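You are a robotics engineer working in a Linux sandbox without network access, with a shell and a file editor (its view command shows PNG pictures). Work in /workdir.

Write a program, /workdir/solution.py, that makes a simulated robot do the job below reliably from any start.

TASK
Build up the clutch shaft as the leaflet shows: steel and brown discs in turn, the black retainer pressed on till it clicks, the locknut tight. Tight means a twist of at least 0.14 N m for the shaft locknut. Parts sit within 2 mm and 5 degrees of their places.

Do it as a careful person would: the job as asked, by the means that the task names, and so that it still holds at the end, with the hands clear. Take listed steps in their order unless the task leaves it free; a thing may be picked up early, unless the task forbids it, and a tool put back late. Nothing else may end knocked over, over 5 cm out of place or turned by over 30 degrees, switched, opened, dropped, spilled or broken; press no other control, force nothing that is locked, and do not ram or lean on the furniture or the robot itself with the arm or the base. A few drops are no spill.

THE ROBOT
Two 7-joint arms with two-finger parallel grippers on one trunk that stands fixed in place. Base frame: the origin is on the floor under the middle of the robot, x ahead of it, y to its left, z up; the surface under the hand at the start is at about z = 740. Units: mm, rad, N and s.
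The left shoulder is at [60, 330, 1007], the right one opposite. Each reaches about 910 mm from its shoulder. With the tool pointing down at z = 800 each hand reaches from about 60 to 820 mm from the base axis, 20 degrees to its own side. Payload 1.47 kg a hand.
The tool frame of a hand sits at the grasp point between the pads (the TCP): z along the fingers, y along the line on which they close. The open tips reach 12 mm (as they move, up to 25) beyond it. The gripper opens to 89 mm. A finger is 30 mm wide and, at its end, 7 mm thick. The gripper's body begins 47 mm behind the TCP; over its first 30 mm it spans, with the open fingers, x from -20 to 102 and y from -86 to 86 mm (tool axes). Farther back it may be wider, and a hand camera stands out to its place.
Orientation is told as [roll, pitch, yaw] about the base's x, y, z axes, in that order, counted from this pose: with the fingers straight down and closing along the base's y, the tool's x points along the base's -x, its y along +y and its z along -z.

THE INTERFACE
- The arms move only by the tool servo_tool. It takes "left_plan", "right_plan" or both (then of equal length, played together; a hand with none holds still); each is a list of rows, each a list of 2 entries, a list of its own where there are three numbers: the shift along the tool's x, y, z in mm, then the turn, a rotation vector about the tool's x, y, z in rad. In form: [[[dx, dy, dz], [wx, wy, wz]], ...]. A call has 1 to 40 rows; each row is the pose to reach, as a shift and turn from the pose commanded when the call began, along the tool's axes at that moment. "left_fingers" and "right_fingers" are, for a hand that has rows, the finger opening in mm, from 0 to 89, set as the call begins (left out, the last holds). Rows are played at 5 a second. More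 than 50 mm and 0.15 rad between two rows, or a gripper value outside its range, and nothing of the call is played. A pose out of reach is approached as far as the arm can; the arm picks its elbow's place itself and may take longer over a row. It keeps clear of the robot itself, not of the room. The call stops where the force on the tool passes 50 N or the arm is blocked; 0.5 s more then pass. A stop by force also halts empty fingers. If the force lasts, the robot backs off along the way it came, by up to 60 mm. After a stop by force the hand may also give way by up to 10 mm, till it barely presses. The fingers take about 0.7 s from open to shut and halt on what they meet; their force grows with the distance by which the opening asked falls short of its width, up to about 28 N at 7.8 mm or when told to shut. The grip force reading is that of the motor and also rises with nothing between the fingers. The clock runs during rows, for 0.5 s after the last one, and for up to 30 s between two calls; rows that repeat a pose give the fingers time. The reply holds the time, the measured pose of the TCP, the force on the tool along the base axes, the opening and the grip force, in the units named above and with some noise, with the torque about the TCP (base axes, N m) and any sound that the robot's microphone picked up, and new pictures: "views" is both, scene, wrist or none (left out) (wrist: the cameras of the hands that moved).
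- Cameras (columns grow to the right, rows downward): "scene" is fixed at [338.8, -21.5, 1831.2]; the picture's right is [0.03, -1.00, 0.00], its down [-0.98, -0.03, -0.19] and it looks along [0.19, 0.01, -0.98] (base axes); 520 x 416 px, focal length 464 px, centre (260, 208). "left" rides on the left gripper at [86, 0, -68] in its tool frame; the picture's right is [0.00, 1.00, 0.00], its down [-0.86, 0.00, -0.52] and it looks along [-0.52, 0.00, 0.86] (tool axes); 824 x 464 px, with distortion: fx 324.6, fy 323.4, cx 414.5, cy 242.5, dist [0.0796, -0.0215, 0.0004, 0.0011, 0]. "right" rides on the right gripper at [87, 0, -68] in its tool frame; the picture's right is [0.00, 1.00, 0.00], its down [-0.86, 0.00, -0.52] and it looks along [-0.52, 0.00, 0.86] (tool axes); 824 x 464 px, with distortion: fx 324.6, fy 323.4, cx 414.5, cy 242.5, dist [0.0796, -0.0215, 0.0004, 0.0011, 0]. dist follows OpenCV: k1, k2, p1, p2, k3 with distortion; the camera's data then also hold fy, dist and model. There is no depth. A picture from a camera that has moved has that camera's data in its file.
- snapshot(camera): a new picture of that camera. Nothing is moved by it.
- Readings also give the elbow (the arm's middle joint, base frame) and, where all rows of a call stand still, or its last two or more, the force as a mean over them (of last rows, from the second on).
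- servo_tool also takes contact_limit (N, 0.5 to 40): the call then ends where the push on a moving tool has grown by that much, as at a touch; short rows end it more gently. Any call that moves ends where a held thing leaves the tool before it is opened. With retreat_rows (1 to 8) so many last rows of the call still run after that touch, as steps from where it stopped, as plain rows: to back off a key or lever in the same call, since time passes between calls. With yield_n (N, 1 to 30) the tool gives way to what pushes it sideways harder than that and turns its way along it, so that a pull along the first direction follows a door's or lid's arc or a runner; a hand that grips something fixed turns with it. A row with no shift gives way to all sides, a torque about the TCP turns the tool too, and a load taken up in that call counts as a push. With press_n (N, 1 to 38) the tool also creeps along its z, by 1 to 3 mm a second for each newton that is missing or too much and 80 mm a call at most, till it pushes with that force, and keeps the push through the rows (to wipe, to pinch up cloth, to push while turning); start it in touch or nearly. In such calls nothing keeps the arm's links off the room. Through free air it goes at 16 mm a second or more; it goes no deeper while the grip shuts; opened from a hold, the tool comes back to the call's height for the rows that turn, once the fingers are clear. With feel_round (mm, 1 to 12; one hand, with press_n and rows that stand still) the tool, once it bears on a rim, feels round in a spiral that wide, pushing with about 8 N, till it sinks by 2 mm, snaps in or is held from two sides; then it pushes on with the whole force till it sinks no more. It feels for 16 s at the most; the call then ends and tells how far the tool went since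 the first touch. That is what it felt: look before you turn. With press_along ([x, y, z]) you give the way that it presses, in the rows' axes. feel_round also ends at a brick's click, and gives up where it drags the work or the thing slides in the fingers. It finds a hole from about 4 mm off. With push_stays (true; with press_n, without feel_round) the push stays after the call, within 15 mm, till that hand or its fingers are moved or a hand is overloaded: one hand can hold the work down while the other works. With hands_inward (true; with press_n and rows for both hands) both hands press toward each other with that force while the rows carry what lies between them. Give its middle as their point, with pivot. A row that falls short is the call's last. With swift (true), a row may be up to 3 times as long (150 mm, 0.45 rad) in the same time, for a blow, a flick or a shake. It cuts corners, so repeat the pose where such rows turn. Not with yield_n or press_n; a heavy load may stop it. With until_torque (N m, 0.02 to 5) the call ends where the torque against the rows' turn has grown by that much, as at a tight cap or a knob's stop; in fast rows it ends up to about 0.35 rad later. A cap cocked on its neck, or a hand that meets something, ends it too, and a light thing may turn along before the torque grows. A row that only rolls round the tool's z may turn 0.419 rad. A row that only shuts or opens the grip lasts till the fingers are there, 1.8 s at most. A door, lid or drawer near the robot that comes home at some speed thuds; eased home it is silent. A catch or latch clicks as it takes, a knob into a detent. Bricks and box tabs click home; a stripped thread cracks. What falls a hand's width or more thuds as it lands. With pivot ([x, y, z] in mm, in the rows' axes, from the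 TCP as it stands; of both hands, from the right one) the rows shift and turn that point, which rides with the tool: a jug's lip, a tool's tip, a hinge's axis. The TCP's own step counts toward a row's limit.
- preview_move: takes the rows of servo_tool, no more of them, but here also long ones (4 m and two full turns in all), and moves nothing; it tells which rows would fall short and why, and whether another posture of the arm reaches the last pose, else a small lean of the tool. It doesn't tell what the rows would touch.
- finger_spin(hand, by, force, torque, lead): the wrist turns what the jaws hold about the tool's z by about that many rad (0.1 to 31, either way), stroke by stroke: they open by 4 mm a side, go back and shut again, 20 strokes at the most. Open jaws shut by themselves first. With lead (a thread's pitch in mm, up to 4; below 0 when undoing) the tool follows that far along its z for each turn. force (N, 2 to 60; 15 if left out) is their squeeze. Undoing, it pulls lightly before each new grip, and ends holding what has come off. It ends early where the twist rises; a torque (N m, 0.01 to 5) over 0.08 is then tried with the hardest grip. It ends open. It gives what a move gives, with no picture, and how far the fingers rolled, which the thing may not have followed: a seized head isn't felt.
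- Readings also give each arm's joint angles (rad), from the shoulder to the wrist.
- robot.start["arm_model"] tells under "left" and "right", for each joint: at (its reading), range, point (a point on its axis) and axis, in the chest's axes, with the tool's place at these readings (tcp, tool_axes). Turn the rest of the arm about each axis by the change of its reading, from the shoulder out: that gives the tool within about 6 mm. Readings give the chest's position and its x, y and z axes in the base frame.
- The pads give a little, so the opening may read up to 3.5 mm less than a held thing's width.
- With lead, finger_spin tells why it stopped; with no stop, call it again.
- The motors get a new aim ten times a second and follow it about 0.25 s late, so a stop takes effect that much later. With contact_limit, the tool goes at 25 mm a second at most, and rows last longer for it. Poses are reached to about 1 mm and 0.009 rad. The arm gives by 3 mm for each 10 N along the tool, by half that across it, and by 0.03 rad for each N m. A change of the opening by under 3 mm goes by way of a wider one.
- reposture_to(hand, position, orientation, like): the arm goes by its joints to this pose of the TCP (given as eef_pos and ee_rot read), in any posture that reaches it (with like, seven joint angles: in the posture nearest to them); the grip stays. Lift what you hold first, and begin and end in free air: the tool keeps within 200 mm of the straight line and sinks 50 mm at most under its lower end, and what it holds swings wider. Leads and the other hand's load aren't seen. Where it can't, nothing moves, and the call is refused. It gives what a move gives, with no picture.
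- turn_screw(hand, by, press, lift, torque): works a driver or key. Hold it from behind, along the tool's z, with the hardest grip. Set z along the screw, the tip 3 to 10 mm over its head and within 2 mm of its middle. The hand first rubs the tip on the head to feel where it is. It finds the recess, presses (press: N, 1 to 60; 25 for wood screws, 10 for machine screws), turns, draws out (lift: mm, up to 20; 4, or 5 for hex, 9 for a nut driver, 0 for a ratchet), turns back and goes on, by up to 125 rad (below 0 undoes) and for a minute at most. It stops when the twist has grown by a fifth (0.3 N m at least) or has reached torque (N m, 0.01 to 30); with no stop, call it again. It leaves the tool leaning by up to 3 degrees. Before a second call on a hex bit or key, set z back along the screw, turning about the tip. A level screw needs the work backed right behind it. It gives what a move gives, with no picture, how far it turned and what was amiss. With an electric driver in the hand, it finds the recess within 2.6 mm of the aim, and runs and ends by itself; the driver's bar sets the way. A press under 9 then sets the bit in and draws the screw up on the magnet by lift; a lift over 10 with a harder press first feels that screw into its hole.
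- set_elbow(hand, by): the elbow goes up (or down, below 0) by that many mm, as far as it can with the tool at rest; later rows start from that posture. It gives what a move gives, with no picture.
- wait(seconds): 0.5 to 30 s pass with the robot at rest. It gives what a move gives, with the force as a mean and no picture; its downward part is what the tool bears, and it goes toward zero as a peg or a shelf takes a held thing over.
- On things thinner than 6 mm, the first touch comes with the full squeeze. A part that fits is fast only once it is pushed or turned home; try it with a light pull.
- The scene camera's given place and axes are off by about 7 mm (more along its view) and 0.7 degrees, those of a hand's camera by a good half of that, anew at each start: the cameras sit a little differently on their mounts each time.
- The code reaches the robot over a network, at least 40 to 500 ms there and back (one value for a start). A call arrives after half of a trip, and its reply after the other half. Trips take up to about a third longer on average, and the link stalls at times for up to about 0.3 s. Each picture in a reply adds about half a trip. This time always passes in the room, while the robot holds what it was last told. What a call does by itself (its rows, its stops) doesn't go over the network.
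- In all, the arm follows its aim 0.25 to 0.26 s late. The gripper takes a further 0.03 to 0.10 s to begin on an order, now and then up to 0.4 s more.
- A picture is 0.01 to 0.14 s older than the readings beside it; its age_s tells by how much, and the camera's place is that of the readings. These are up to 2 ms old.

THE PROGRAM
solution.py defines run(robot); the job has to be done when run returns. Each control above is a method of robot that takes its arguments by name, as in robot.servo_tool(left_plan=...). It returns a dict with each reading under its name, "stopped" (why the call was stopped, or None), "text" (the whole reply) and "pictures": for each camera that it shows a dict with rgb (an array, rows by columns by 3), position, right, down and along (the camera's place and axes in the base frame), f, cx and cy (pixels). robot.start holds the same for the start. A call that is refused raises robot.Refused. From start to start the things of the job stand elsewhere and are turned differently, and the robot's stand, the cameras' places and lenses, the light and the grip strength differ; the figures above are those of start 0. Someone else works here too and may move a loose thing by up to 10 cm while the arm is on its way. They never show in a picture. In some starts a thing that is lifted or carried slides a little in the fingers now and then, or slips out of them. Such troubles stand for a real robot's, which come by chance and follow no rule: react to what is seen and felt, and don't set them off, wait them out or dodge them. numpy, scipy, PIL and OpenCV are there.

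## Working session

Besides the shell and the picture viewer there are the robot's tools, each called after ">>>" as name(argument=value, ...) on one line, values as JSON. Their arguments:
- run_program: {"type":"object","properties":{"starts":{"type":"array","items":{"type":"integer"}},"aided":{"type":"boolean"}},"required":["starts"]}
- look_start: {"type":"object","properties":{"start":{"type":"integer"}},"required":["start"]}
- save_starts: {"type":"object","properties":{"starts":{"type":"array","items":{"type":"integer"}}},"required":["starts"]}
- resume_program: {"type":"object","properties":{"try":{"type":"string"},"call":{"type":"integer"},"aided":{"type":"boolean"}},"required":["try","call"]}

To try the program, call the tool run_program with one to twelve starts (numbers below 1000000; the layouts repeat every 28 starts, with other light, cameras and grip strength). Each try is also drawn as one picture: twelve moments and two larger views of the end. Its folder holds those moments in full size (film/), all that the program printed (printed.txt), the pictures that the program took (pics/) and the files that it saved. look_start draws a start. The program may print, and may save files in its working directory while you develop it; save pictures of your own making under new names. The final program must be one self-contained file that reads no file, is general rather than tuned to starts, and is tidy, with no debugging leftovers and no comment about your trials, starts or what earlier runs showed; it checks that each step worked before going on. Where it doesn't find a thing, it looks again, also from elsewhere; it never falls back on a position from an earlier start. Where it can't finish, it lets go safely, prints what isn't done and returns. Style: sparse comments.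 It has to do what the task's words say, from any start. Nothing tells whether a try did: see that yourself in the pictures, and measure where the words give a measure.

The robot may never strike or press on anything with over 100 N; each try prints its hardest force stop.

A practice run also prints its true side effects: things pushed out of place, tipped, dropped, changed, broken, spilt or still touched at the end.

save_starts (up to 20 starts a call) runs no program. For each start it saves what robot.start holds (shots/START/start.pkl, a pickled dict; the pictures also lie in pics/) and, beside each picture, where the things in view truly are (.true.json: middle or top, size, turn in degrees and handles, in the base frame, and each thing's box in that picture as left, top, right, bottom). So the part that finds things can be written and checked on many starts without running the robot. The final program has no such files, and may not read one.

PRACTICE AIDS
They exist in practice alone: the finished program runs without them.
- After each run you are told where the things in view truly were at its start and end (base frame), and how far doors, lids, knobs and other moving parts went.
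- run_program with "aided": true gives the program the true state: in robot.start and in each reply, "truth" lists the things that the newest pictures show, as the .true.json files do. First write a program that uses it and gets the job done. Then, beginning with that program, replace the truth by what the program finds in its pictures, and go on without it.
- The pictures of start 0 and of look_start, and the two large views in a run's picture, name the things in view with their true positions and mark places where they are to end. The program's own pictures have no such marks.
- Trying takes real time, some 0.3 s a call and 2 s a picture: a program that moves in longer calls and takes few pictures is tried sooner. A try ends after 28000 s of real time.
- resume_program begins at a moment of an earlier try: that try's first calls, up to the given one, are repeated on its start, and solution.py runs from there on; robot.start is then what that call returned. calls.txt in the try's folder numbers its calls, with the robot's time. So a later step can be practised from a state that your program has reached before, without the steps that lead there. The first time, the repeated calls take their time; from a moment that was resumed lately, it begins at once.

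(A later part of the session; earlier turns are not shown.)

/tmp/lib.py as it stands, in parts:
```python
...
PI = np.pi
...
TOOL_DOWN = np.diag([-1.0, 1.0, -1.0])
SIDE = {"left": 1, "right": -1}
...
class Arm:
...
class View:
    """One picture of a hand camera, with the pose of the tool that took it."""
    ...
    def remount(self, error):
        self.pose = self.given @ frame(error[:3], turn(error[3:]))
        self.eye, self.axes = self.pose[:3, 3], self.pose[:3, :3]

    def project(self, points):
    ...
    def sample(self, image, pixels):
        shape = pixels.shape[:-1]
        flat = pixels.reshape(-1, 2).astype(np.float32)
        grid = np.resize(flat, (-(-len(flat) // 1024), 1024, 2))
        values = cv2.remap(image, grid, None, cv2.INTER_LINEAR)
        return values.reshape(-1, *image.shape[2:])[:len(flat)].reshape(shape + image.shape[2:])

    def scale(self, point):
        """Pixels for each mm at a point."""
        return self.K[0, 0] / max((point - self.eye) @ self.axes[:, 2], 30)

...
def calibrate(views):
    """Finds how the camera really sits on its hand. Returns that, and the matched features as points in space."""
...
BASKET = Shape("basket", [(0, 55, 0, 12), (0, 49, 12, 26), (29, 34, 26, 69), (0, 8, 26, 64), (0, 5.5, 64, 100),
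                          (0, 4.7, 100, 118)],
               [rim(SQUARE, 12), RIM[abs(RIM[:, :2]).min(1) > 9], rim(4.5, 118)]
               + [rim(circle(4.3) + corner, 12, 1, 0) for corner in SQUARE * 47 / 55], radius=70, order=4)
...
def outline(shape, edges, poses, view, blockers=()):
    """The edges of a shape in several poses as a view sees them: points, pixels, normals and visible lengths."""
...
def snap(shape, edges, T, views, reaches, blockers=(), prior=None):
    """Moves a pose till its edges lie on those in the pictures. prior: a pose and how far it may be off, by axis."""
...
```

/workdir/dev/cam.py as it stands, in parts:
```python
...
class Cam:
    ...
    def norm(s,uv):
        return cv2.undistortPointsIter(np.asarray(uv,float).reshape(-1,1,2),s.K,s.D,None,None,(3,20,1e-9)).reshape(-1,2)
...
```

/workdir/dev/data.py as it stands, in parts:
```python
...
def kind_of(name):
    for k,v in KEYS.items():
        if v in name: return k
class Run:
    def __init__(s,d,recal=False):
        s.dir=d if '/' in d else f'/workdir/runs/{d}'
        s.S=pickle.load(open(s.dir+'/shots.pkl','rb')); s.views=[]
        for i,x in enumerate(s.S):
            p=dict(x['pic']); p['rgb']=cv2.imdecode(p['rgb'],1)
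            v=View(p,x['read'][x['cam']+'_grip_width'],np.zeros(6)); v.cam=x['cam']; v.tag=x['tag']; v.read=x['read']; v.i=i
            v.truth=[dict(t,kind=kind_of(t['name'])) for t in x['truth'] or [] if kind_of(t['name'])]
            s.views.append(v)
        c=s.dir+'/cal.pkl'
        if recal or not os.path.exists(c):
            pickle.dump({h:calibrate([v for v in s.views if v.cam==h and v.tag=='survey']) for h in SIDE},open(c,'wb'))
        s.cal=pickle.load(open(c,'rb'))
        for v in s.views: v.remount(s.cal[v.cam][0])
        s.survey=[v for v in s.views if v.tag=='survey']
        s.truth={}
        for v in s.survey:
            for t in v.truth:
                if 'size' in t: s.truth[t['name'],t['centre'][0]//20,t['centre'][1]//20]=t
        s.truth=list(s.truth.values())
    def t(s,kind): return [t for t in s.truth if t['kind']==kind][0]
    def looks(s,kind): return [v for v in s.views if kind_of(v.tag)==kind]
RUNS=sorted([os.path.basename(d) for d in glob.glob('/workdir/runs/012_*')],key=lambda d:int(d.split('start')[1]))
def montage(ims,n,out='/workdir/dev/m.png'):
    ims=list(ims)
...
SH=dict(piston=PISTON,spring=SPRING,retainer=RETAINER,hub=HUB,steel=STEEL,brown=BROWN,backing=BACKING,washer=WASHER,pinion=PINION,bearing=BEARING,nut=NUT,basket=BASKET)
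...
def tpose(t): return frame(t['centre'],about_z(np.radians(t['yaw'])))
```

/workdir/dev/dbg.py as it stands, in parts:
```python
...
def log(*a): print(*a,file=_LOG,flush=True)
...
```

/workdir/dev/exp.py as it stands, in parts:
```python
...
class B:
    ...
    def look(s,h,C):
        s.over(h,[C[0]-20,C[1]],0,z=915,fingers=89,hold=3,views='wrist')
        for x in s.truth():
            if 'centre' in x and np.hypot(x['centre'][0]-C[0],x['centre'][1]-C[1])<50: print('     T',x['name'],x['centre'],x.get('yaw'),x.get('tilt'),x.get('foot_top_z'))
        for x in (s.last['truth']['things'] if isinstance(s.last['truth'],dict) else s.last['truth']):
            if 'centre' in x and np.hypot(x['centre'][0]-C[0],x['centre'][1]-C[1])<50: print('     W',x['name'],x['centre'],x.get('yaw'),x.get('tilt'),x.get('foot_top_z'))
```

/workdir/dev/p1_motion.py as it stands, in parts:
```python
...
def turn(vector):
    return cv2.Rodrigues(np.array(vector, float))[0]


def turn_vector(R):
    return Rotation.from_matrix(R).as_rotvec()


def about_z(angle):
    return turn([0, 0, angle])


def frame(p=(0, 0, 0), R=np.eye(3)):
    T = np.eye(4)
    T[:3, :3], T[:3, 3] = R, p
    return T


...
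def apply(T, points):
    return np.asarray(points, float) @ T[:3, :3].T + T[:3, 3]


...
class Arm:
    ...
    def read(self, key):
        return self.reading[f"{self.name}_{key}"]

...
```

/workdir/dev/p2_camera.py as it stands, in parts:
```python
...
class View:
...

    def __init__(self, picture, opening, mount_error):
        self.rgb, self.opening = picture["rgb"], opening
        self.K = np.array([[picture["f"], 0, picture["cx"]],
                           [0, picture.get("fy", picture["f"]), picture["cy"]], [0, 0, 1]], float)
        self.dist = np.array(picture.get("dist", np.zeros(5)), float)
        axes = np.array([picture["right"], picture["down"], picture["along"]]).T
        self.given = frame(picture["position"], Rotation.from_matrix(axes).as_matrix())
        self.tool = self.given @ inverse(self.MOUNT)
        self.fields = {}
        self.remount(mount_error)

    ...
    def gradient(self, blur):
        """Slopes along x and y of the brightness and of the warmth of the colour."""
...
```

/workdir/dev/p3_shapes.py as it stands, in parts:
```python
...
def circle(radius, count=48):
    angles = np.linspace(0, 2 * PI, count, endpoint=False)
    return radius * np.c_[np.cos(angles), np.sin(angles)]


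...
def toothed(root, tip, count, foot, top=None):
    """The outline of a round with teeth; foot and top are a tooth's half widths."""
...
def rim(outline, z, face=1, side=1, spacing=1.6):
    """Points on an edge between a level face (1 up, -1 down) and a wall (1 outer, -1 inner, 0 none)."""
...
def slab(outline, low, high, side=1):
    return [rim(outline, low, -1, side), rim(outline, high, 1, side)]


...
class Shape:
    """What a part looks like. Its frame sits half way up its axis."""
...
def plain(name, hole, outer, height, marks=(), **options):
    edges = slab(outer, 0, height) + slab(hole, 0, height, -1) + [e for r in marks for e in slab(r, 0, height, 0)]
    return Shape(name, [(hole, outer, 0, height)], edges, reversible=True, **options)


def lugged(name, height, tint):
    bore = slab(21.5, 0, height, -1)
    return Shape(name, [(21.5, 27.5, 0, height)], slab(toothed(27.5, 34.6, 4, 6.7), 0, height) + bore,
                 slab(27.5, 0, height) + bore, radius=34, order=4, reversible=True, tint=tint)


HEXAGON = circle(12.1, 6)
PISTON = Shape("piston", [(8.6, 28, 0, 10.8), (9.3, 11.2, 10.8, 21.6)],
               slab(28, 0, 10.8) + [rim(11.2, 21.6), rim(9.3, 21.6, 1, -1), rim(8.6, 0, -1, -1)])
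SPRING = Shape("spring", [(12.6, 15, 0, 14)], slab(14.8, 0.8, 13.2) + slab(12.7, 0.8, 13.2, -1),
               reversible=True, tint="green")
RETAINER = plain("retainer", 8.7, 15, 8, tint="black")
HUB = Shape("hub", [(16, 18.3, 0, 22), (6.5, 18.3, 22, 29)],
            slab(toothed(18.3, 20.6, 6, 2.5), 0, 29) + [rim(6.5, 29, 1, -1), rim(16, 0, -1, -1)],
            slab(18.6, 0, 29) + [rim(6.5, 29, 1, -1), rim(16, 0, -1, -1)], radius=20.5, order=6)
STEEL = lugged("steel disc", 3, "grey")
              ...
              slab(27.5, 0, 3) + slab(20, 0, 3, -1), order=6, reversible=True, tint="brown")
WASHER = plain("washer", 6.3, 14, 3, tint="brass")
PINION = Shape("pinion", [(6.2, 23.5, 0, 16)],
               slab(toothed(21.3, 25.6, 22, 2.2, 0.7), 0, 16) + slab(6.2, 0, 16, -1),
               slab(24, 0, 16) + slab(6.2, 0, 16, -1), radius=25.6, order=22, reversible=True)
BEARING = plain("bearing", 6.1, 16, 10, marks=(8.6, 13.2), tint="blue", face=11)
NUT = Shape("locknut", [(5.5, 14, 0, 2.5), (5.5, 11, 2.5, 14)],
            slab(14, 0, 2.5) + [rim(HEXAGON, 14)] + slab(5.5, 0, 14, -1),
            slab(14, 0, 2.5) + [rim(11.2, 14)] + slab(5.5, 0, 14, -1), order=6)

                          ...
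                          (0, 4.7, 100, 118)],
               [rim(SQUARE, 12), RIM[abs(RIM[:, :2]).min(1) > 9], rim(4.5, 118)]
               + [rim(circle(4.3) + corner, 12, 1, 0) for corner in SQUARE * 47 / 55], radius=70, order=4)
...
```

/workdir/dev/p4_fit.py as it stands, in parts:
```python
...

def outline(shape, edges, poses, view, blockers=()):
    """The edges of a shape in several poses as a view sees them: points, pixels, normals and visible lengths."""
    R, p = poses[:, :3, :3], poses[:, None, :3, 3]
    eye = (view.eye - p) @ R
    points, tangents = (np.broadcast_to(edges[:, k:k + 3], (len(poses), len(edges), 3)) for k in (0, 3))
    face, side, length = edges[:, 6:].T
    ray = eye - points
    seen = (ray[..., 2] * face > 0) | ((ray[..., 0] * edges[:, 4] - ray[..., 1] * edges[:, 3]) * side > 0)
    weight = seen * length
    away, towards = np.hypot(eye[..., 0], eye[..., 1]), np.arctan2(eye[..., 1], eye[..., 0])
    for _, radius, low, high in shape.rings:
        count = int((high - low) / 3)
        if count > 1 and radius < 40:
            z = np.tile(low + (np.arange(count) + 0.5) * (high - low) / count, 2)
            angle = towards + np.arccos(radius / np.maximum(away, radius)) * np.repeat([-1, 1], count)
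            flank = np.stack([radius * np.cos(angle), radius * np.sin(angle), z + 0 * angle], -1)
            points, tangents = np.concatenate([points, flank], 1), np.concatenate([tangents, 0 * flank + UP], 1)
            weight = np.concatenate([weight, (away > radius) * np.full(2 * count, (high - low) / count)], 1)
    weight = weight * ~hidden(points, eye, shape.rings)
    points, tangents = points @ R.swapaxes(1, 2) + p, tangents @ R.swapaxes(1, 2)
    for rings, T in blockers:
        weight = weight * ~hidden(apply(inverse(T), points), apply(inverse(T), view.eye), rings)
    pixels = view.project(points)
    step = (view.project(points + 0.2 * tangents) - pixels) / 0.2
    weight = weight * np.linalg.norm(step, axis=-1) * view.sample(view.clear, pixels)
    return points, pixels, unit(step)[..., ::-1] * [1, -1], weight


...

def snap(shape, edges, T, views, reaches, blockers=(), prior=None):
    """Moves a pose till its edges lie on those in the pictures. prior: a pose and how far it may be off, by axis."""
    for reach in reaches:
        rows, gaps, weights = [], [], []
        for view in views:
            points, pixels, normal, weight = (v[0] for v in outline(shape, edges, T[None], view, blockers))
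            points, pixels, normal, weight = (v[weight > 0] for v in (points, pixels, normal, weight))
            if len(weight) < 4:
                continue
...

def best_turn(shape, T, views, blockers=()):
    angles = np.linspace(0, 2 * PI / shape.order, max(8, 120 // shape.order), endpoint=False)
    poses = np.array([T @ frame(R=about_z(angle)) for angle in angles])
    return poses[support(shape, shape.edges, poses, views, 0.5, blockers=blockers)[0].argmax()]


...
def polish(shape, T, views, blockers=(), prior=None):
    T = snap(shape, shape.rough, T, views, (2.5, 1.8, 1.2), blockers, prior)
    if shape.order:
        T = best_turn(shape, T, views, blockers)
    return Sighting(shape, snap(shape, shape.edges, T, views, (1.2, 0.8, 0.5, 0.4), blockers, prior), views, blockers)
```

View /workdir/dev/m.png

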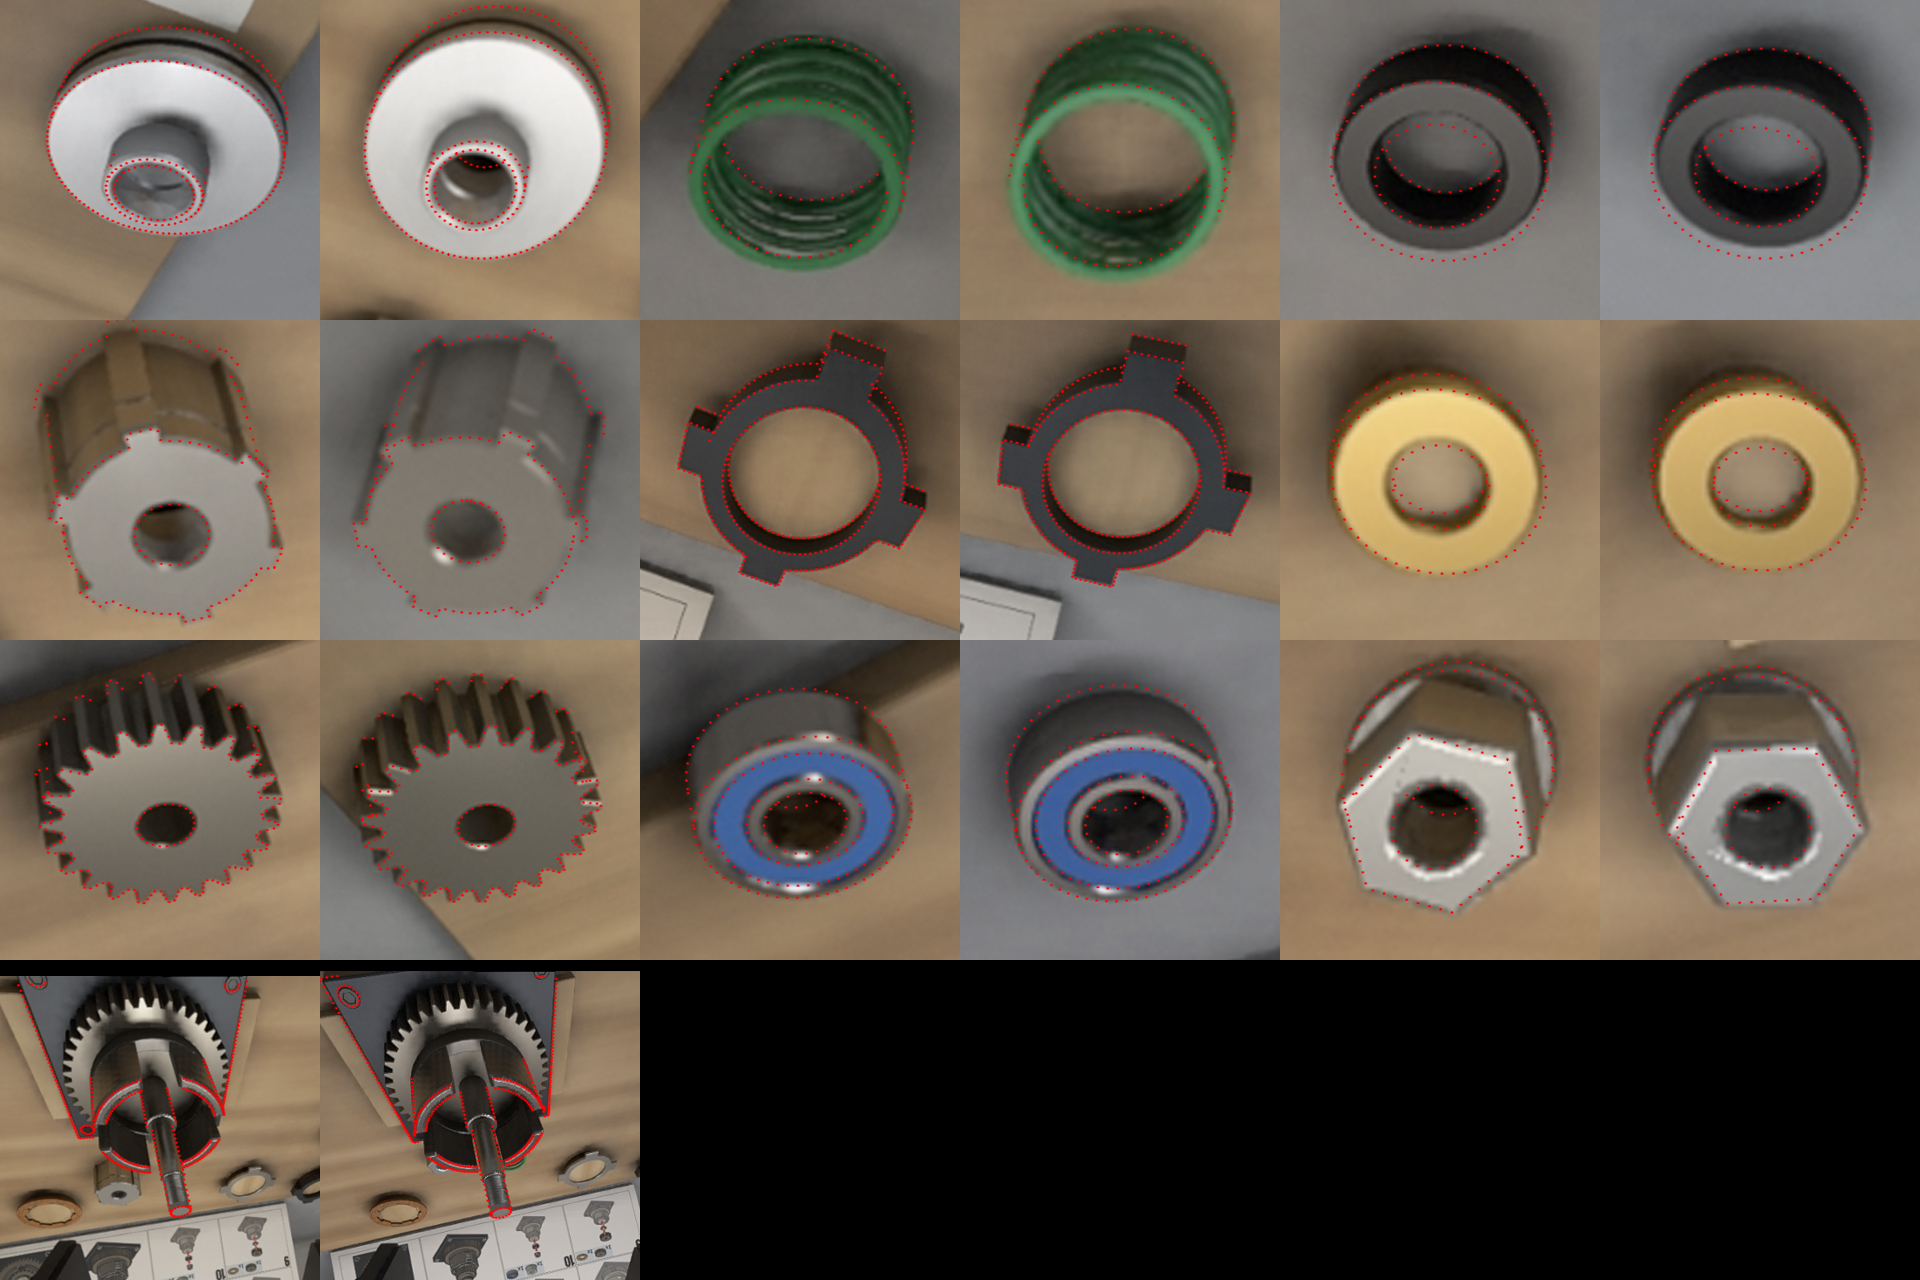

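```bash
cd /workdir/dev; cat > t_pv.py <<'EOF'
from data import *
# per-view offset of pegged discs (flat, fixed z): shift of the picture needed
for d in RUNS[:3]+RUNS[-1:]:
    r=Run(d)
    B=np.array(r.t('basket')['centre'])
    discs=[(SH[k],frame([B[0]+x,B[1]+y,761+SH[k].height/2],about_z(-PI/2))) for k,x,y in [('steel',155,105),('steel',85,205),('steel',155,305),('backing',178,205),('brown',155,-105),('brown',85,-205),('brown',155,-305)]]+[(BASKET,frame(B))]
    print(d)
    for v in r.views:
        o=[]
        for sh,T in discs:
            w=outline(sh,sh.edges,T[None],v)[3]
            uv=v.project(T[:3,3])
            if not(60<uv[0]<764 and 40<uv[1]<400) or v.sample(v.clear,v.project(apply(T,sh.hull))).mean()<.95 or v.scale(T[:3,3])<1: continue
            F=snap(sh,sh.edges,T,[v],(2,1.2,.8,.5),prior=(T,np.eye(3),[9,9,.001,1e-5,1e-5,.1]))
            o.append(F[:2,3]-T[:2,3])
        if len(o)>1:
            Tm=frame(v.read[v.cam+'_eef_pos'],Rotation.from_euler('xyz',v.read[v.cam+'_ee_rot']).as_matrix()@TOOL_DOWN)
            print(' ',v.i,v.cam[0],v.tag[:6],len(o),np.mean(o,0),np.std(o,0),' read-cam',Tm[:3,3]-v.tool[:3,3],1000*turn_vector(Tm[:3,:3]@v.tool[:3,:3].T))
EOF
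python t_pv.py | cut -c1-110 | awk 'NR<62'
```

```text
012_start0
  3 l survey 4 [0.69 0.63] [0.28 0.53]  read-cam [-0.03 -0.45 -0.11] [ 0.61  1.07 -2.05]
  5 l survey 2 [0.86 0.29] [0.05 0.11]  read-cam [-0.2  -0.32  0.14] [-1.36 -0.55 -0.98]
  6 l survey 2 [0.56 1.29] [0.07 0.21]  read-cam [-0.19 -0.39 -0.03] [0.08 0.45 0.38]
  10 r survey 2 [-0.41  0.4 ] [0.09 0.36]  read-cam [ 0.38 -0.82  0.27] [-0.14 -0.21 -1.42]
  11 r survey 2 [-0.11  0.56] [0.24 0.31]  read-cam [ 0.39 -0.49 -0.03] [ 0.14  0.66 -0.37]
  23 l thick  3 [-0.1   1.31] [0.24 0.24]  read-cam [ 0.04 -0.51 -0.06] [ 1.37  0.96 -0.6 ]
  24 l thick  2 [0.3  1.34] [0.19 0.25]  read-cam [-0.65 -0.93 -0.13] [ 0.72 -0.27 -0.08]
  29 l shaft  3 [1.21 0.05] [0.26 1.06]  read-cam [-0.79 -0.34  0.25] [-0.94 -0.57 -2.6 ]
  30 l clutch 3 [0.49 0.6 ] [0.81 0.74]  read-cam [-0.13 -0.76  0.16] [ 0.22 -1.23 -0.22]
  31 l clutch 3 [1.31 1.18] [0.07 1.3 ]  read-cam [-0.19 -0.41  0.06] [-1.   -0.64 -2.03]
  33 r spline 3 [0.2  0.84] [0.05 0.23]  read-cam [ 0.03 -0.61 -0.4 ] [-1.18 -0.17 -1.39]
  36 r brass  2 [-0.54  0.82] [0.05 0.02]  read-cam [ 0.56 -0.22  0.26] [-0.46 -0.5  -0.46]
  37 r brass  3 [0.16 0.82] [0.14 0.28]  read-cam [-0.42 -0.36 -0.16] [ 0.15 -1.24  0.28]
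  38 r clutch 2 [0.23 0.69] [0.03 0.  ]  read-cam [ 0.09 -0.79 -0.5 ] [-0.75 -0.23 -1.52]
  40 r clutch 2 [-0.19  0.98] [0.06 0.06]  read-cam [ 0.15 -0.94  0.11] [-0.24 -1.55 -0.24]
  41 r blue s 2 [-0.22  1.04] [0.   0.07]  read-cam [ 0.29 -0.91  0.08] [ 0.42  0.39 -1.83]
  43 r blue s 2 [-0.03  0.9 ] [0.05 0.12]  read-cam [ 0.17 -0.58  0.2 ] [-0.45 -1.12 -0.05]
  44 r clutch 2 [-0.97  0.36] [0.17 0.26]  read-cam [ 0.42 -0.47  0.49] [-1.47  1.71 -1.25]
  45 r clutch 3 [0.01 0.57] [0.1  0.12]  read-cam [ 0.15 -0.51  0.12] [ 0.26 -0.66 -0.26]
012_start1
  3 l survey 2 [ 0.36 -0.76] [0.07 0.13]  read-cam [-0.27  0.58  0.14] [-0.37 -0.78  0.46]
  10 r survey 3 [0.42 0.29] [0.09 0.21]  read-cam [ 0.29 -0.08  0.01] [1.13 0.07 1.4 ]
  11 r survey 3 [0.5  0.75] [0.25 0.35]  read-cam [-0.28 -0.01  0.31] [ 0.64 -1.04  1.93]
  13 r survey 2 [0.71 0.66] [0.04 0.01]  read-cam [-0.37 -0.28  0.1 ] [0.32 0.48 0.67]
  17 l clutch 2 [ 0.31 -0.56] [0.06 0.04]  read-cam [-0.3   0.22  0.25] [ 0.4  -0.86  0.34]
  18 l clutch 4 [ 1.17 -1.23] [0.19 0.25]  read-cam [-0.48  0.86 -0.01] [ 1.31 -0.76  0.78]
  19 l green  2 [ 0.53 -0.46] [0.   0.42]  read-cam [-0.39  0.72 -0.23] [ 1.42 -0.25  1.18]
  20 l green  4 [ 0.54 -0.72] [0.24 0.43]  read-cam [-0.46  0.7   0.05] [1.16 0.23 1.7 ]
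  25 l lugged 2 [ 0.02 -0.34] [0.13 0.08]  read-cam [-0.3   0.67  0.26] [ 0.32  0.44 -0.11]
  26 l thick  3 [ 0.36 -0.3 ] [0.09 0.09]  read-cam [-0.39  0.66  0.46] [0.23 0.32 0.73]
  27 l thick  2 [-0.05 -0.34] [0.09 0.05]  read-cam [-0.19  0.9   0.14] [-0.02 -0.77  1.03]
  28 l black  2 [ 0.64 -0.53] [0.04 0.01]  read-cam [-0.21  0.74 -0.02] [-0.11 -2.27  1.19]
  31 l clutch 2 [ 0.31 -0.16] [0.44 0.43]  read-cam [-0.37  0.68  0.16] [ 0.86 -0.87  2.02]
  32 l clutch 3 [ 0.72 -0.66] [0.36 0.78]  read-cam [-0.24  0.81 -0.34] [0.88 0.76 0.2 ]
  35 r brass  2 [1.34 0.24] [0.03 0.11]  read-cam [-0.56 -0.29 -0.05] [-1.63 -0.7   0.12]
  36 r brass  2 [0.99 0.31] [0.35 0.44]  read-cam [-0.65  0.07 -0.02] [ 0.28 -0.76 -0.17]
  42 r shaft  2 [ 1.1  -0.08] [0.05 0.2 ]  read-cam [-0.48 -0.08  0.04] [-0.2   0.03  0.81]
  43 r shaft  3 [0.77 0.69] [0.21 0.32]  read-cam [-0.52  0.07 -0.06] [-0.46 -1.38  1.38]
  44 r clutch 2 [ 0.55 -0.19] [0.28 0.37]  read-cam [-0.28  0.15  0.22] [1.03 0.6  1.42]
  45 r clutch 5 [1.09 0.18] [0.36 0.43]  read-cam [-0.57  0.21  0.15] [ 0.27 -1.32  1.04]
012_start3
  2 l survey 2 [1.46 0.65] [0.26 0.45]  read-cam [-0.6  -0.14  0.09] [-0.04  2.53  0.78]
  3 l survey 3 [1.53 0.15] [0.16 0.59]  read-cam [-0.6  -0.05 -0.05] [ 0.85  1.05 -0.1 ]
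  4 l survey 2 [1.2  0.86] [0.   0.22]  read-cam [-0.91 -0.03  0.09] [0.89 0.8  0.18]
  5 l survey 4 [1.32 0.49] [0.1 0.2]  read-cam [-0.46 -0.56  0.22] [-0.26  1.25  0.51]
  16 l clutch 3 [1.34 1.2 ] [0.15 0.16]  read-cam [-0.48 -0.04 -0.21] [2.11 2.29 0.26]
  17 l clutch 5 [1.83 0.86] [0.35 1.08]  read-cam [-0.81 -0.39 -0.26] [ 0.47  2.07 -0.3 ]
  21 l spline 2 [0.55 1.24] [0.05 0.27]  read-cam [-0.56 -0.47  0.13] [0.31 1.66 1.69]
  25 l thick  3 [0.63 1.46] [0.23 0.21]  read-cam [-0.38 -0.77  0.43] [ 0.09  0.27 -0.03]
  26 l thick  2 [1.31 1.21] [0.15 0.35]  read-cam [-1.05 -0.16 -0.21] [ 1.45  1.45 -0.33]
  27 l black  2 [1.94 0.78] [0.2  0.13]  read-cam [-0.81 -0.15  0.08] [2.28 1.82 1.22]
  29 l clutch 2 [ 1.35 -0.19] [0.79 0.55]  read-cam [-0.78 -0.09  0.27] [0.74 0.91 0.83]
  30 l clutch 3 [2.04 0.8 ] [0.13 1.04]  read-cam [-0.76 -0.23  0.04] [ 0.37  0.35 -0.39]
  34 r brass  3 [1.52 0.57] [0.28 0.4 ]  read-cam [-0.41 -0.73 -0.23] [-0.57  1.94  0.01]
  36 r clutch 2 [2.11 1.47] [0.29 0.28]  read-cam [-0.62 -0.48 -0.27] [-0.7   1.13  1.2 ]
  37 r clutch 3 [2.54 1.33] [0.27 0.7 ]  read-cam [-0.46 -0.17 -0.03] [ 0.39  1.19 -0.06]
  43 r shaft  2 [1.88 1.  ] [1.13 0.27]  read-cam [-0.69 -0.72 -0.19] [-0.04  0.71 -0.17]
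  44 r clutch 2 [0.83 0.25] [0.75 0.46]  read-cam [-0.94 -0.22 -0.37] [0.32 0.03 2.04]
  45 r clutch 3 [1.19 0.69] [0.32 0.33]  read-cam [-0.08 -0.74  0.28] [-0.5   1.49  0.16]
012_start27
```

```bash
cd /workdir/dev; cat > t_pv2.py <<'EOF'
from data import *
def Tread(v): return frame(v.read[v.cam+'_eef_pos'],Rotation.from_euler('xyz',v.read[v.cam+'_ee_rot']).as_matrix()@TOOL_DOWN)
tot={}
for d in RUNS[:8]:
    r=Run(d); B=np.array(r.t('basket')['centre'])
    discs=[(SH[k],frame([B[0]+x,B[1]+y,761+SH[k].height/2],about_z(-PI/2))) for k,x,y in [('steel',155,105),('steel',85,205),('steel',155,305),('backing',178,205),('brown',155,-105),('brown',85,-205),('brown',155,-305)]]+[(BASKET,frame(B))]
    for v in r.views: v.g0=v.given.copy()
    line=d
    for mode in('cam','read','rigid'):
        for h in SIDE:
            V=[v for v in r.views if v.cam==h]; S=[v for v in V if v.tag=='survey']
            def res(x): 
                D=frame(x[:3],turn(x[3:])); return np.concatenate([np.r_[(D@v.tool)[:3,3]-Tread(v)[:3,3],300*turn_vector(D[:3,:3]@v.tool[:3,:3]@Tread(v)[:3,:3].T)] for v in S])
            x=least_squares(res,np.zeros(6),x_scale=[1,1,1,.002,.002,.002]).x
            for v in V: v.given={'cam':v.g0,'read':Tread(v)@View.MOUNT,'rigid':frame(x[:3],turn(x[3:]))@v.g0}[mode]
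            e,_=calibrate(S); O=[]
            for v in V:
                v.remount(e); o=[]
                for sh,T in discs:
                    uv=v.project(T[:3,3])
                    if not(100<uv[0]<724 and 40<uv[1]<400) or v.sample(v.clear,v.project(apply(T,sh.hull))).mean()<.95 or v.scale(T[:3,3])<1.1: continue
                    o.append(snap(sh,sh.edges,T,[v],(2,1.2,.8,.5),prior=(T,np.eye(3),[9,9,.001,1e-5,1e-5,.1]))[:2,3]-T[:2,3])
                if o: O.append(np.mean(o,0))
                v.fields={}
            tot.setdefault(mode,[]).append(np.r_[np.mean(O,0),np.std(O,0)])
for m,v in tot.items(): print(m,'rms of mean',np.sqrt((np.array(v)[:,:2]**2).mean(0)),'mean',np.mean(v,0))
EOF
python t_pv2.py
```

```text
cam rms of mean [0.92 0.69] mean [0.72 0.27 0.56 0.44]
read rms of mean [0.49 0.48] mean [-0.15  0.13  0.55  0.52]
rigid rms of mean [0.56 0.44] mean [0.46 0.24 0.51 0.43]
```

```bash
cd /workdir/dev; python - <<'EOF'
s=open('p4_fit.py').read()
a=s.index("def snap("); b=s.index("def best_turn")
s=s[:a]+'''def nearest_edges(view, pixels, normal, span):
    """How far along its normal each pixel is from an edge, and how sure that edge is."""
    offsets = np.linspace(-1.6 * span, 1.6 * span, 25)
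    field = view.sample(view.gradient(span / 3.5), pixels[:, None] + offsets[:, None] * normal[:, None])
    strength = np.linalg.norm(np.einsum("nkcd,nd->nkc", field.reshape(*field.shape[:2], 2, 2), normal), axis=2)
    aligned = (strength / (np.linalg.norm(field, axis=2) + 1e-6)) ** 4
    peak = (strength[:, 1:-1] >= strength[:, :-2]) & (strength[:, 1:-1] > strength[:, 2:])
    merit = peak * (np.sqrt(strength) * aligned * np.exp(-0.5 * (offsets / span) ** 2))[:, 1:-1]
    n, k = np.arange(len(merit)), merit.argmax(1) + 1
    a, b, c = strength[n, k - 1], strength[n, k], strength[n, k + 1]
    gap = offsets[k] + (offsets[1] - offsets[0]) * np.clip((a - c) / (2 * (a - 2 * b + c) - 1e-9), -0.5, 0.5)
    return gap, (merit.max(1) > 0) * aligned[n, k] * b / (b + 0.02)


def snap(shape, edges, T, views, reaches, blockers=(), prior=None):
    """Moves a pose till its edges lie on those in the pictures. prior: a pose, axes, and the spread along them."""
    size = 6 + 2 * len(views)
    sway = np.zeros((len(views), 2))
    for reach in reaches:
        rows = []
        for n, view in enumerate(views):
            points, pixels, normal, weight = (v[0] for v in outline(shape, edges, T[None], view, blockers))
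            points, pixels, normal, weight = (v[weight > 0] for v in (points, pixels, normal, weight))
            if len(weight) < 4:
                continue
            scale = view.scale(T[:3, 3])
            span = max(1.2, reach * scale)
            gap, sure = nearest_edges(view, pixels + sway[n] * scale, normal, span)
            slope = np.stack([((view.project(points + 0.1 * e) - pixels) * normal).sum(1) / 0.1 for e in np.eye(3)], 1)
            row = np.zeros((len(gap), size))
            row[:, :6], row[:, 6 + 2 * n:8 + 2 * n] = np.c_[slope, np.cross(points - T[:3, 3], slope)], normal * scale
            rows.append(np.c_[row, gap, np.full(len(gap), 0.45 * span), sure * weight / 8])
        if not rows:
            break
        rows = np.concatenate(rows)
        J, (gap, slack, weight) = rows[:, :size], rows[:, size:].T
        firm = CAMERA_SWAY ** -2 if len(views) > 1 else 1e4
        stiffness = np.diag([0.01] * 3 + [3.0] * 3 + [firm] * (size - 6))
        pull = np.r_[np.zeros(6), -firm * sway.ravel()]
        if shape.radius < 40 and (not shape.order or edges is shape.rough):
            stiffness[3:6, 3:6] += 1e6 * np.outer(T[:3, 2], T[:3, 2])
        if prior is not None:
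            guess, axes, spread = prior
            axes = np.kron(np.eye(2), axes)
            firmness = axes @ np.diag(np.array(spread, float) ** -2) @ axes.T
            stiffness[:6, :6] += firmness
            pull[:6] = firmness @ np.r_[guess[:3, 3] - T[:3, 3], turn_vector(guess[:3, :3] @ T[:3, :3].T)]
        step = np.zeros(size)
        for _ in range(4):
            w = weight / (1 + ((gap - J @ step) / slack) ** 2) / slack ** 2
            step = np.linalg.solve(J.T @ (J * w[:, None]) + stiffness, J.T @ (w * gap) + pull)
        T = frame(T[:3, 3] + step[:3], turn(step[3:6]) @ T[:3, :3])
        sway += step[6:].reshape(-1, 2)
    return T


'''+s[b:]
s=s.replace("def outline(","CAMERA_SWAY = 0.35\n\n\ndef outline(")
open('p4_fit.py','w').write(s)
s=open('p2_camera.py').read()
s=s.replace("def __init__(self, picture, opening, mount_error):","def __init__(self, picture, opening, mount_error, offset=0.0):").replace('frame(picture["position"], Rot','frame(np.add(picture["position"], offset), Rot')
open('p2_camera.py','w').write(s)
s=open('data.py').read()
s=s.replace("            v=View(p,x['read'][x['cam']+'_grip_width'],np.zeros(6));","            h=x['cam']; e=np.array(x['read'][h+'_eef_pos'])-View(p,0,np.zeros(6)).tool[:3,3]; cnt[h]=min(cnt[h]+1,4); off[h]=off[h]+(e-off[h])/cnt[h]\n            v=View(p,x['read'][h+'_grip_width'],np.zeros(6),off[h]);").replace("s.views=[]\n","s.views=[]; off=dict(left=0,right=0); cnt=dict(left=0,right=0)\n")
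s=s.replace("    def looks(s,kind): return [v for v in s.views if kind_of(v.tag)==kind]","    def looks(s,kind): return [v for v in s.views if kind_of(v.tag)==kind]\n    def drop(s):\n        for v in s.views: v.fields={}")
open('data.py','w').write(s)
EOF
rm ../runs/012*/cal.pkl
cat > t_dims.py <<'EOF'
from data import *
R=[Run(d) for d in RUNS]
want=sys.argv[1:] or SH
for k in want:
    sh=SH[k]; E=sh.edges
    rr=np.hypot(E[:,0],E[:,1])
    key=[(round(e[2]+sh.height/2,1),int(e[6]),int(e[7]),round(e[8],4)) for e in E]
    groups=sorted(set(key)); gi=np.array([groups.index(x) for x in key]); rows=[]; nv=0
    for r in R:
        B=np.array(r.t('basket')['centre'])
        for t in r.truth:
            if t['kind']!=k or t['tilt']>0: continue
            T=tpose(t); T[2,3]=t['foot_top_z'][0]+sh.height/2
            for v in r.views:
                uv=v.project(T[:3,3])
                if v.tag=='survey' or not(120<uv[0]<700 and 60<uv[1]<400) or v.scale(T[:3,3])<(1.5 if k!='basket' else 1.2): continue
                pr=(T,np.eye(3),[3,3,.001,1e-5,1e-5,.2])
                F=polish(sh,T,[v],prior=pr).pose
                P,uv,n,w=(a[0][:len(E)] for a in outline(sh,E,F[None],v)); m=w>0
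                if m.sum()<20: continue
                P,uv,n,w=P[m],uv[m],n[m],w[m]
                gap,sure=nearest_edges(v,uv,n,max(1.2,.7*v.scale(T[:3,3])))
                S=np.stack([((v.project(P+.1*e)-uv)*n).sum(1)/.1 for e in np.eye(3)],1)
                out=(np.c_[E[m,4],-E[m,3],0*E[m,3]])@F[:3,:3].T
                J=np.zeros((m.sum(),2*len(groups))); J[np.arange(m.sum()),2*gi[m]]=(S*out).sum(1); J[np.arange(m.sum()),2*gi[m]+1]=S[:,2]
                rows.append((J,S[:,:2],gap,sure*w,gi[m]))
        r.drop()
    x=np.zeros(2*len(groups)); D=[np.zeros(2) for _ in rows]
    for it in range(8):
        H=np.diag(np.tile([1,30.],len(groups))); g=np.zeros(len(x)); st=[]
        for (J,S,gap,w,_),d in zip(rows,D):
            ww=w/(1+((gap-J@x-S@d)/.5)**2)/10
            K=np.linalg.solve(S.T@(S*ww[:,None])+np.eye(2)*.5,(S*ww[:,None]).T); st.append(K)
            H+=J.T@((J-S@(K@J))*ww[:,None]); g+=J.T@((gap-S@(K@gap))*ww)
        x=np.linalg.solve(H,g); D=[K@(gap-J@x) for K,(J,S,gap,w,_) in zip(st,rows)]
    G=np.concatenate([r[4] for r in rows]); res=np.concatenate([r[2]-r[0]@x-r[1]@d for r,d in zip(rows,D)])
    print(k,len(rows),'views')
    for i,gk in enumerate(groups):
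        if (G==i).sum()>30: print('   z %.1f face %d side %d r %.1f-%.1f'%(*gk[:3],rr[gi==i].min(),rr[gi==i].max()),' dr %.2f dz %.2f'%(x[2*i],x[2*i+1]),' inl %.2f'%(abs(res[G==i])<.6).mean())
EOF
python t_dims.py
```

```text
piston 13 views
   z 0.0 face -1 side -1 r 8.6-8.6  dr 0.83 dz 0.02  inl 0.75
   z 0.0 face -1 side 1 r 27.9-28.0  dr -0.26 dz 0.08  inl 0.31
   z 10.8 face 1 side 1 r 27.9-28.0  dr -0.51 dz -0.09  inl 0.81
   z 21.6 face 1 side -1 r 9.3-9.3  dr 0.17 dz -0.04  inl 0.71
   z 21.6 face 1 side 1 r 11.2-11.2  dr 0.19 dz -0.05  inl 0.49
spring 15 views
   z 0.8 face -1 side -1 r 12.7-12.7  dr -0.38 dz -0.02  inl 0.73
   z 0.8 face -1 side 1 r 14.8-14.8  dr 0.38 dz -0.07  inl 0.78
   z 13.2 face 1 side -1 r 12.7-12.7  dr 0.22 dz 0.08  inl 0.79
   z 13.2 face 1 side 1 r 14.8-14.8  dr -0.10 dz 0.04  inl 0.83
retainer 12 views
   z 0.0 face -1 side -1 r 8.7-8.7  dr 0.65 dz 0.07  inl 0.89
   z 0.0 face -1 side 1 r 15.0-15.0  dr -0.13 dz 0.06  inl 0.97
   z 8.0 face 1 side -1 r 8.7-8.7  dr 0.59 dz -0.01  inl 0.56
   z 8.0 face 1 side 1 r 15.0-15.0  dr -0.39 dz -0.17  inl 0.64
hub 12 views
   z 0.0 face -1 side -1 r 16.0-16.0  dr -0.09 dz -0.00  inl 0.55
   z 0.0 face -1 side 1 r 18.2-20.6  dr -0.17 dz 0.03  inl 0.50
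   z 29.0 face 1 side -1 r 6.5-6.5  dr 0.17 dz 0.00  inl 0.71
   z 29.0 face 1 side 1 r 18.2-20.6  dr -0.54 dz -0.08  inl 0.51
steel 37 views
   z 0.0 face -1 side -1 r 21.5-21.5  dr -0.15 dz 0.34  inl 0.67
   z 0.0 face -1 side 1 r 27.4-34.6  dr -0.20 dz -0.19  inl 0.45
   z 3.0 face 1 side -1 r 21.5-21.5  dr -0.10 dz 0.07  inl 0.82
   z 3.0 face 1 side 1 r 27.4-34.6  dr 0.27 dz 0.17  inl 0.63
brown 29 views
   z 0.0 face -1 side -1 r 18.8-21.9  dr 0.04 dz 0.28  inl 0.66
   z 0.0 face -1 side 1 r 27.4-27.5  dr 0.13 dz 0.08  inl 0.60
   z 3.0 face 1 side -1 r 18.8-21.9  dr 0.09 dz 0.03  inl 0.62
   z 3.0 face 1 side 1 r 27.4-27.5  dr 0.11 dz -0.38  inl 0.77
backing 17 views
   z 0.0 face -1 side -1 r 21.5-21.5  dr -0.08 dz 0.37  inl 0.84
   z 0.0 face -1 side 1 r 27.4-34.6  dr 0.15 dz 0.06  inl 0.42
   z 8.0 face 1 side -1 r 21.5-21.5  dr -0.17 dz -0.18  inl 0.88
   z 8.0 face 1 side 1 r 27.4-34.6  dr 0.25 dz -0.07  inl 0.62
washer 25 views
   z 0.0 face -1 side -1 r 6.3-6.3  dr 0.19 dz 0.07  inl 0.53
   z 0.0 face -1 side 1 r 14.0-14.0  dr -0.21 dz 0.04  inl 0.44
   z 3.0 face 1 side -1 r 6.3-6.3  dr 0.12 dz -0.08  inl 0.61
   z 3.0 face 1 side 1 r 14.0-14.0  dr -0.14 dz -0.04  inl 0.55
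pinion 16 views
   z 0.0 face -1 side -1 r 6.2-6.2  dr 0.38 dz 0.01  inl 0.38
   z 0.0 face -1 side 1 r 21.3-25.6  dr 0.07 dz 0.09  inl 0.64
   z 16.0 face 1 side -1 r 6.2-6.2  dr 0.08 dz -0.01  inl 0.79
   z 16.0 face 1 side 1 r 21.3-25.6  dr 0.25 dz -0.02  inl 0.68
bearing 25 views
   z 0.0 face -1 side -1 r 6.1-6.1  dr 0.62 dz 0.03  inl 0.58
   z 0.0 face -1 side 1 r 16.0-16.0  dr -0.29 dz 0.23  inl 0.67
   z 10.0 face 1 side -1 r 6.1-6.1  dr 0.16 dz -0.12  inl 0.64
   z 10.0 face 1 side 0 r 13.2-13.2  dr 0.16 dz -0.16  inl 0.77
   z 10.0 face 1 side 0 r 8.6-8.6  dr 0.03 dz -0.01  inl 0.82
   z 10.0 face 1 side 1 r 16.0-16.0  dr -0.27 dz 0.01  inl 0.49
nut 23 views
   z 0.0 face -1 side -1 r 5.5-5.5  dr 0.53 dz 0.01  inl 0.44
   z 0.0 face -1 side 1 r 14.0-14.0  dr -0.04 dz 0.03  inl 0.68
   z 2.5 face 1 side 1 r 14.0-14.0  dr 0.06 dz 0.02  inl 0.49
   z 14.0 face 1 side -1 r 5.5-5.5  dr 0.25 dz -0.05  inl 0.58
   z 14.0 face 1 side 1 r 10.5-12.1  dr 0.36 dz -0.03  inl 0.49
basket 71 views
   z 12.0 face 1 side 0 r 62.3-70.7  dr 0.08 dz 0.17  inl 0.46
   z 12.0 face 1 side 1 r 55.0-77.0  dr 0.05 dz -0.04  inl 0.60
   z 69.0 face 1 side -1 r 28.9-29.0  dr 0.21 dz -0.35  inl 0.38
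   z 69.0 face 1 side 1 r 33.9-34.0  dr -0.04 dz -0.05  inl 0.54
   z 118.0 face 1 side 1 r 4.5-4.5  dr -0.32 dz 0.27  inl 0.34
```

```bash
cd /workdir/dev; python - <<'EOF'
s=open('p3_shapes.py').read()
rep=[('''PISTON = Shape("piston", [(8.6, 28, 0, 10.8), (9.3, 11.2, 10.8, 21.6)],
               slab(28, 0, 10.8) + [rim(11.2, 21.6), rim(9.3, 21.6, 1, -1), rim(8.6, 0, -1, -1)])''',
'''PISTON = Shape("piston", [(9.4, 27.6, 0, 10.7), (9.4, 11.2, 10.7, 21.6)],
               slab(27.6, 0, 10.7) + [rim(11.3, 21.6)] + slab(9.4, 0, 21.6, -1))'''),
('slab(14.8, 0.8, 13.2) + slab(12.7, 0.8, 13.2, -1)','slab(14.9, 0.6, 13.4) + slab(12.7, 0.6, 13.4, -1)'),
('plain("retainer", 8.7, 15, 8,','plain("retainer", 9.3, 14.8, 8,'),
('toothed(18.3, 20.6, 6, 2.5)','toothed(17.9, 20.3, 6, 2.3)'),('slab(18.6, 0, 29)','slab(18.2, 0, 29)'),
('[(16, 18.3, 0, 22), (6.5, 18.3, 22, 29)]','[(16, 18, 0, 22), (6.6, 18, 22, 29)]'),('rim(6.5, 29','rim(6.6, 29'),
('plain("washer", 6.3, 14, 3','plain("washer", 6.4, 13.9, 3'),
('toothed(21.3, 25.6, 22, 2.2, 0.7)','toothed(21.5, 25.7, 22, 2.4, 0.8)'),
('plain("bearing", 6.1, 16, 10, marks=(8.6, 13.2)','plain("bearing", 6.3, 15.8, 10, marks=(8.6, 13.3)'),
('circle(12.1, 6)','circle(12.4, 6)'),('slab(5.5, 0, 14, -1)','slab(5.7, 0, 14, -1)'),('rim(11.2, 14)','rim(11.4, 14)'),
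('rim(4.5, 118)','rim(4.3, 118)'),('slab(21.5, 0, height, -1)','slab(21.4, 0, height, -1)'),('toothed(27.5, 34.6, 4, 6.7)','toothed(27.6, 34.8, 4, 6.9)')]
for a,b in rep:
    assert a in s,a
    s=s.replace(a,b)
open('p3_shapes.py','w').write(s)
EOF
cat > t_col.py <<'EOF'
from data import *
# colour statistics of faces at true flat poses, relative to the table's colour in that camera
st={}
for d in RUNS:
    r=Run(d); B=np.array(r.t('basket')['centre'])
    for v in r.views:
        L=np.log(v.rgb.astype(np.float32)+8)
        g=np.array([[x,y,740] for x in range(250,480,20) for y in range(-400,400,20)],float); g[:,1]+=B[1]
        w=np.array([[x,y,752] for x in range(-60,200,20) for y in range(-350,350,20)],float)+[B[0],B[1],0]
        for nm,P in(('table',g),('wood',w)):
            uv=v.project(P); m=v.sample(v.clear,uv)>0
            if m.sum()>30: st.setdefault((nm,d,v.cam),[]).append(np.median(v.sample(L,uv)[m],0))
        for t in r.truth:
            if t['kind'] in SH and t['kind']!='basket' and t['tilt']==0:
                sh=SH[t['kind']]; T=tpose(t); P=sh.face[sh.face[:,2]>=sh.face[:,2].max()-(11 if t['kind']=='piston' else 0.1)]
                if t['kind']=='piston': P=sh.face[16:32]
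                uv=v.project(apply(T,P))
                if v.sample(v.clear,uv).min()>0 and v.scale(T[:3,3])>.9: st.setdefault((t['kind'],d,v.cam),[]).append(np.median(v.sample(L,uv),0))
f=lambda c:np.stack([c[...,1],c[...,0]-c[...,1],c[...,2]-c[...,1]],-1)
for ref in('table','wood'):
  print('rel',ref)
  for k in ['table','wood']+list(SH)[:-1]:
    a=np.concatenate([f(np.array(v))-f(np.median(st[ref,d,c],0)) for (n,d,c),v in st.items() if n==k])
    print('%9s'%k,len(a),*np.percentile(a,[2,50,98],axis=0).T)
print(np.array([f(np.median(v,0)) for (n,d,c),v in st.items() if n=='table']).T)
print(np.array([f(np.median(v,0)) for (n,d,c),v in st.items() if n=='wood']).T)
EOF
python t_col.py
```

```text
rel table
    table 224 [-0.14  0.    0.2 ] [-0.02 -0.    0.02] [-0.02  0.    0.01]
     wood 406 [-0.24  0.    0.18] [0.17 0.19 0.21] [-0.31 -0.28 -0.25]
   piston 73 [-0.48  0.48  0.9 ] [-0.02  0.    0.04] [-0.05  0.    0.05]
   spring 80 [-0.3  -0.05  0.27] [-0.63 -0.41 -0.11] [-0.45 -0.36 -0.24]
 retainer 77 [-1.5  -0.81 -0.28] [-0.    0.02  0.05] [-0.07 -0.02  0.01]
      hub 93 [-0.32  0.1   0.99] [-0.04  0.02  0.04] [-0.08 -0.05  0.05]
    steel 342 [-0.28  0.02  0.77] [-0.01  0.03  0.07] [-0.11 -0.06  0.03]
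    brown 374 [-0.54 -0.22  0.04] [0.32 0.37 0.39] [-0.52 -0.46 -0.38]
  backing 112 [-0.97 -0.76 -0.52] [-0.05 -0.03  0.03] [-0.03  0.03  0.06]
   washer 115 [-0.47  0.03  0.77] [0.09 0.21 0.23] [-0.61 -0.56 -0.43]
   pinion 63 [-0.61 -0.34  0.74] [0.03 0.05 0.07] [-0.14 -0.11 -0.08]
  bearing 107 [-0.4  -0.18  0.06] [-0.57 -0.47 -0.17] [0.23 0.52 0.56]
      nut 121 [-0.52  0.17  0.93] [-0.03  0.    0.09] [-0.11 -0.04  0.03]
rel wood
    table 224 [-0.18  0.01  0.19] [-0.2  -0.19 -0.17] [0.26 0.28 0.29]
     wood 406 [-0.2   0.    0.13] [-0.02  0.    0.02] [-0.02  0.    0.03]
   piston 73 [-0.45  0.51  0.93] [-0.21 -0.19 -0.15] [0.24 0.28 0.32]
   spring 80 [-0.28 -0.    0.3 ] [-0.81 -0.6  -0.3 ] [-0.17 -0.08  0.03]
 retainer 77 [-1.48 -0.75 -0.21] [-0.2  -0.17 -0.14] [0.21 0.26 0.3 ]
      hub 93 [-0.25  0.07  1.03] [-0.24 -0.17 -0.15] [0.19 0.22 0.32]
    steel 342 [-0.25  0.05  0.83] [-0.2  -0.16 -0.13] [0.17 0.22 0.31]
    brown 374 [-0.51 -0.26 -0.04] [0.13 0.18 0.2 ] [-0.24 -0.18 -0.1 ]
  backing 112 [-0.9  -0.73 -0.45] [-0.25 -0.22 -0.17] [0.24 0.31 0.34]
   washer 115 [-0.46 -0.02  0.69] [-0.11  0.02  0.04] [-0.33 -0.28 -0.15]
   pinion 63 [-0.66 -0.39  0.63] [-0.16 -0.14 -0.12] [0.15 0.17 0.2 ]
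  bearing 107 [-0.4  -0.21 -0.02] [-0.77 -0.66 -0.36] [0.52 0.8  0.84]
      nut 121 [-0.53  0.13  0.91] [-0.22 -0.19 -0.1 ] [0.16 0.24 0.31]
[[ 4.71  4.6   4.82  4.65  4.98  4.77  4.72  4.64  4.51  4.47  5.    4.78  4.53  4.69  4.71  4.58  5.09  4.62  4.74  4.58]
 [ 0.04  0.02 -0.02  0.    0.02 -0.    0.03  0.04  0.06  0.02 -0.04  0.01  0.04  0.06 -0.05 -0.01 -0.01  0.01  0.    0.01]
 [-0.04 -0.02  0.02  0.03 -0.03 -0.   -0.03 -0.02 -0.11 -0.05 -0.02 -0.04 -0.05 -0.05 -0.07  0.01 -0.04 -0.06 -0.05 -0.06]]
[[ 4.7   4.7   4.79  4.62  4.83  4.78  4.66  4.71  4.45  4.5   4.98  4.9   4.53  4.72  4.62  4.63  5.    4.64  4.67  4.67]
 [ 0.21  0.21  0.18  0.19  0.2   0.19  0.23  0.21  0.25  0.21  0.15  0.2   0.24  0.25  0.15  0.18  0.18  0.2   0.2   0.2 ]
 [-0.31 -0.29 -0.26 -0.26 -0.3  -0.31 -0.31 -0.3  -0.4  -0.33 -0.31 -0.32 -0.32 -0.34 -0.34 -0.27 -0.32 -0.33 -0.32 -0.34]]
```

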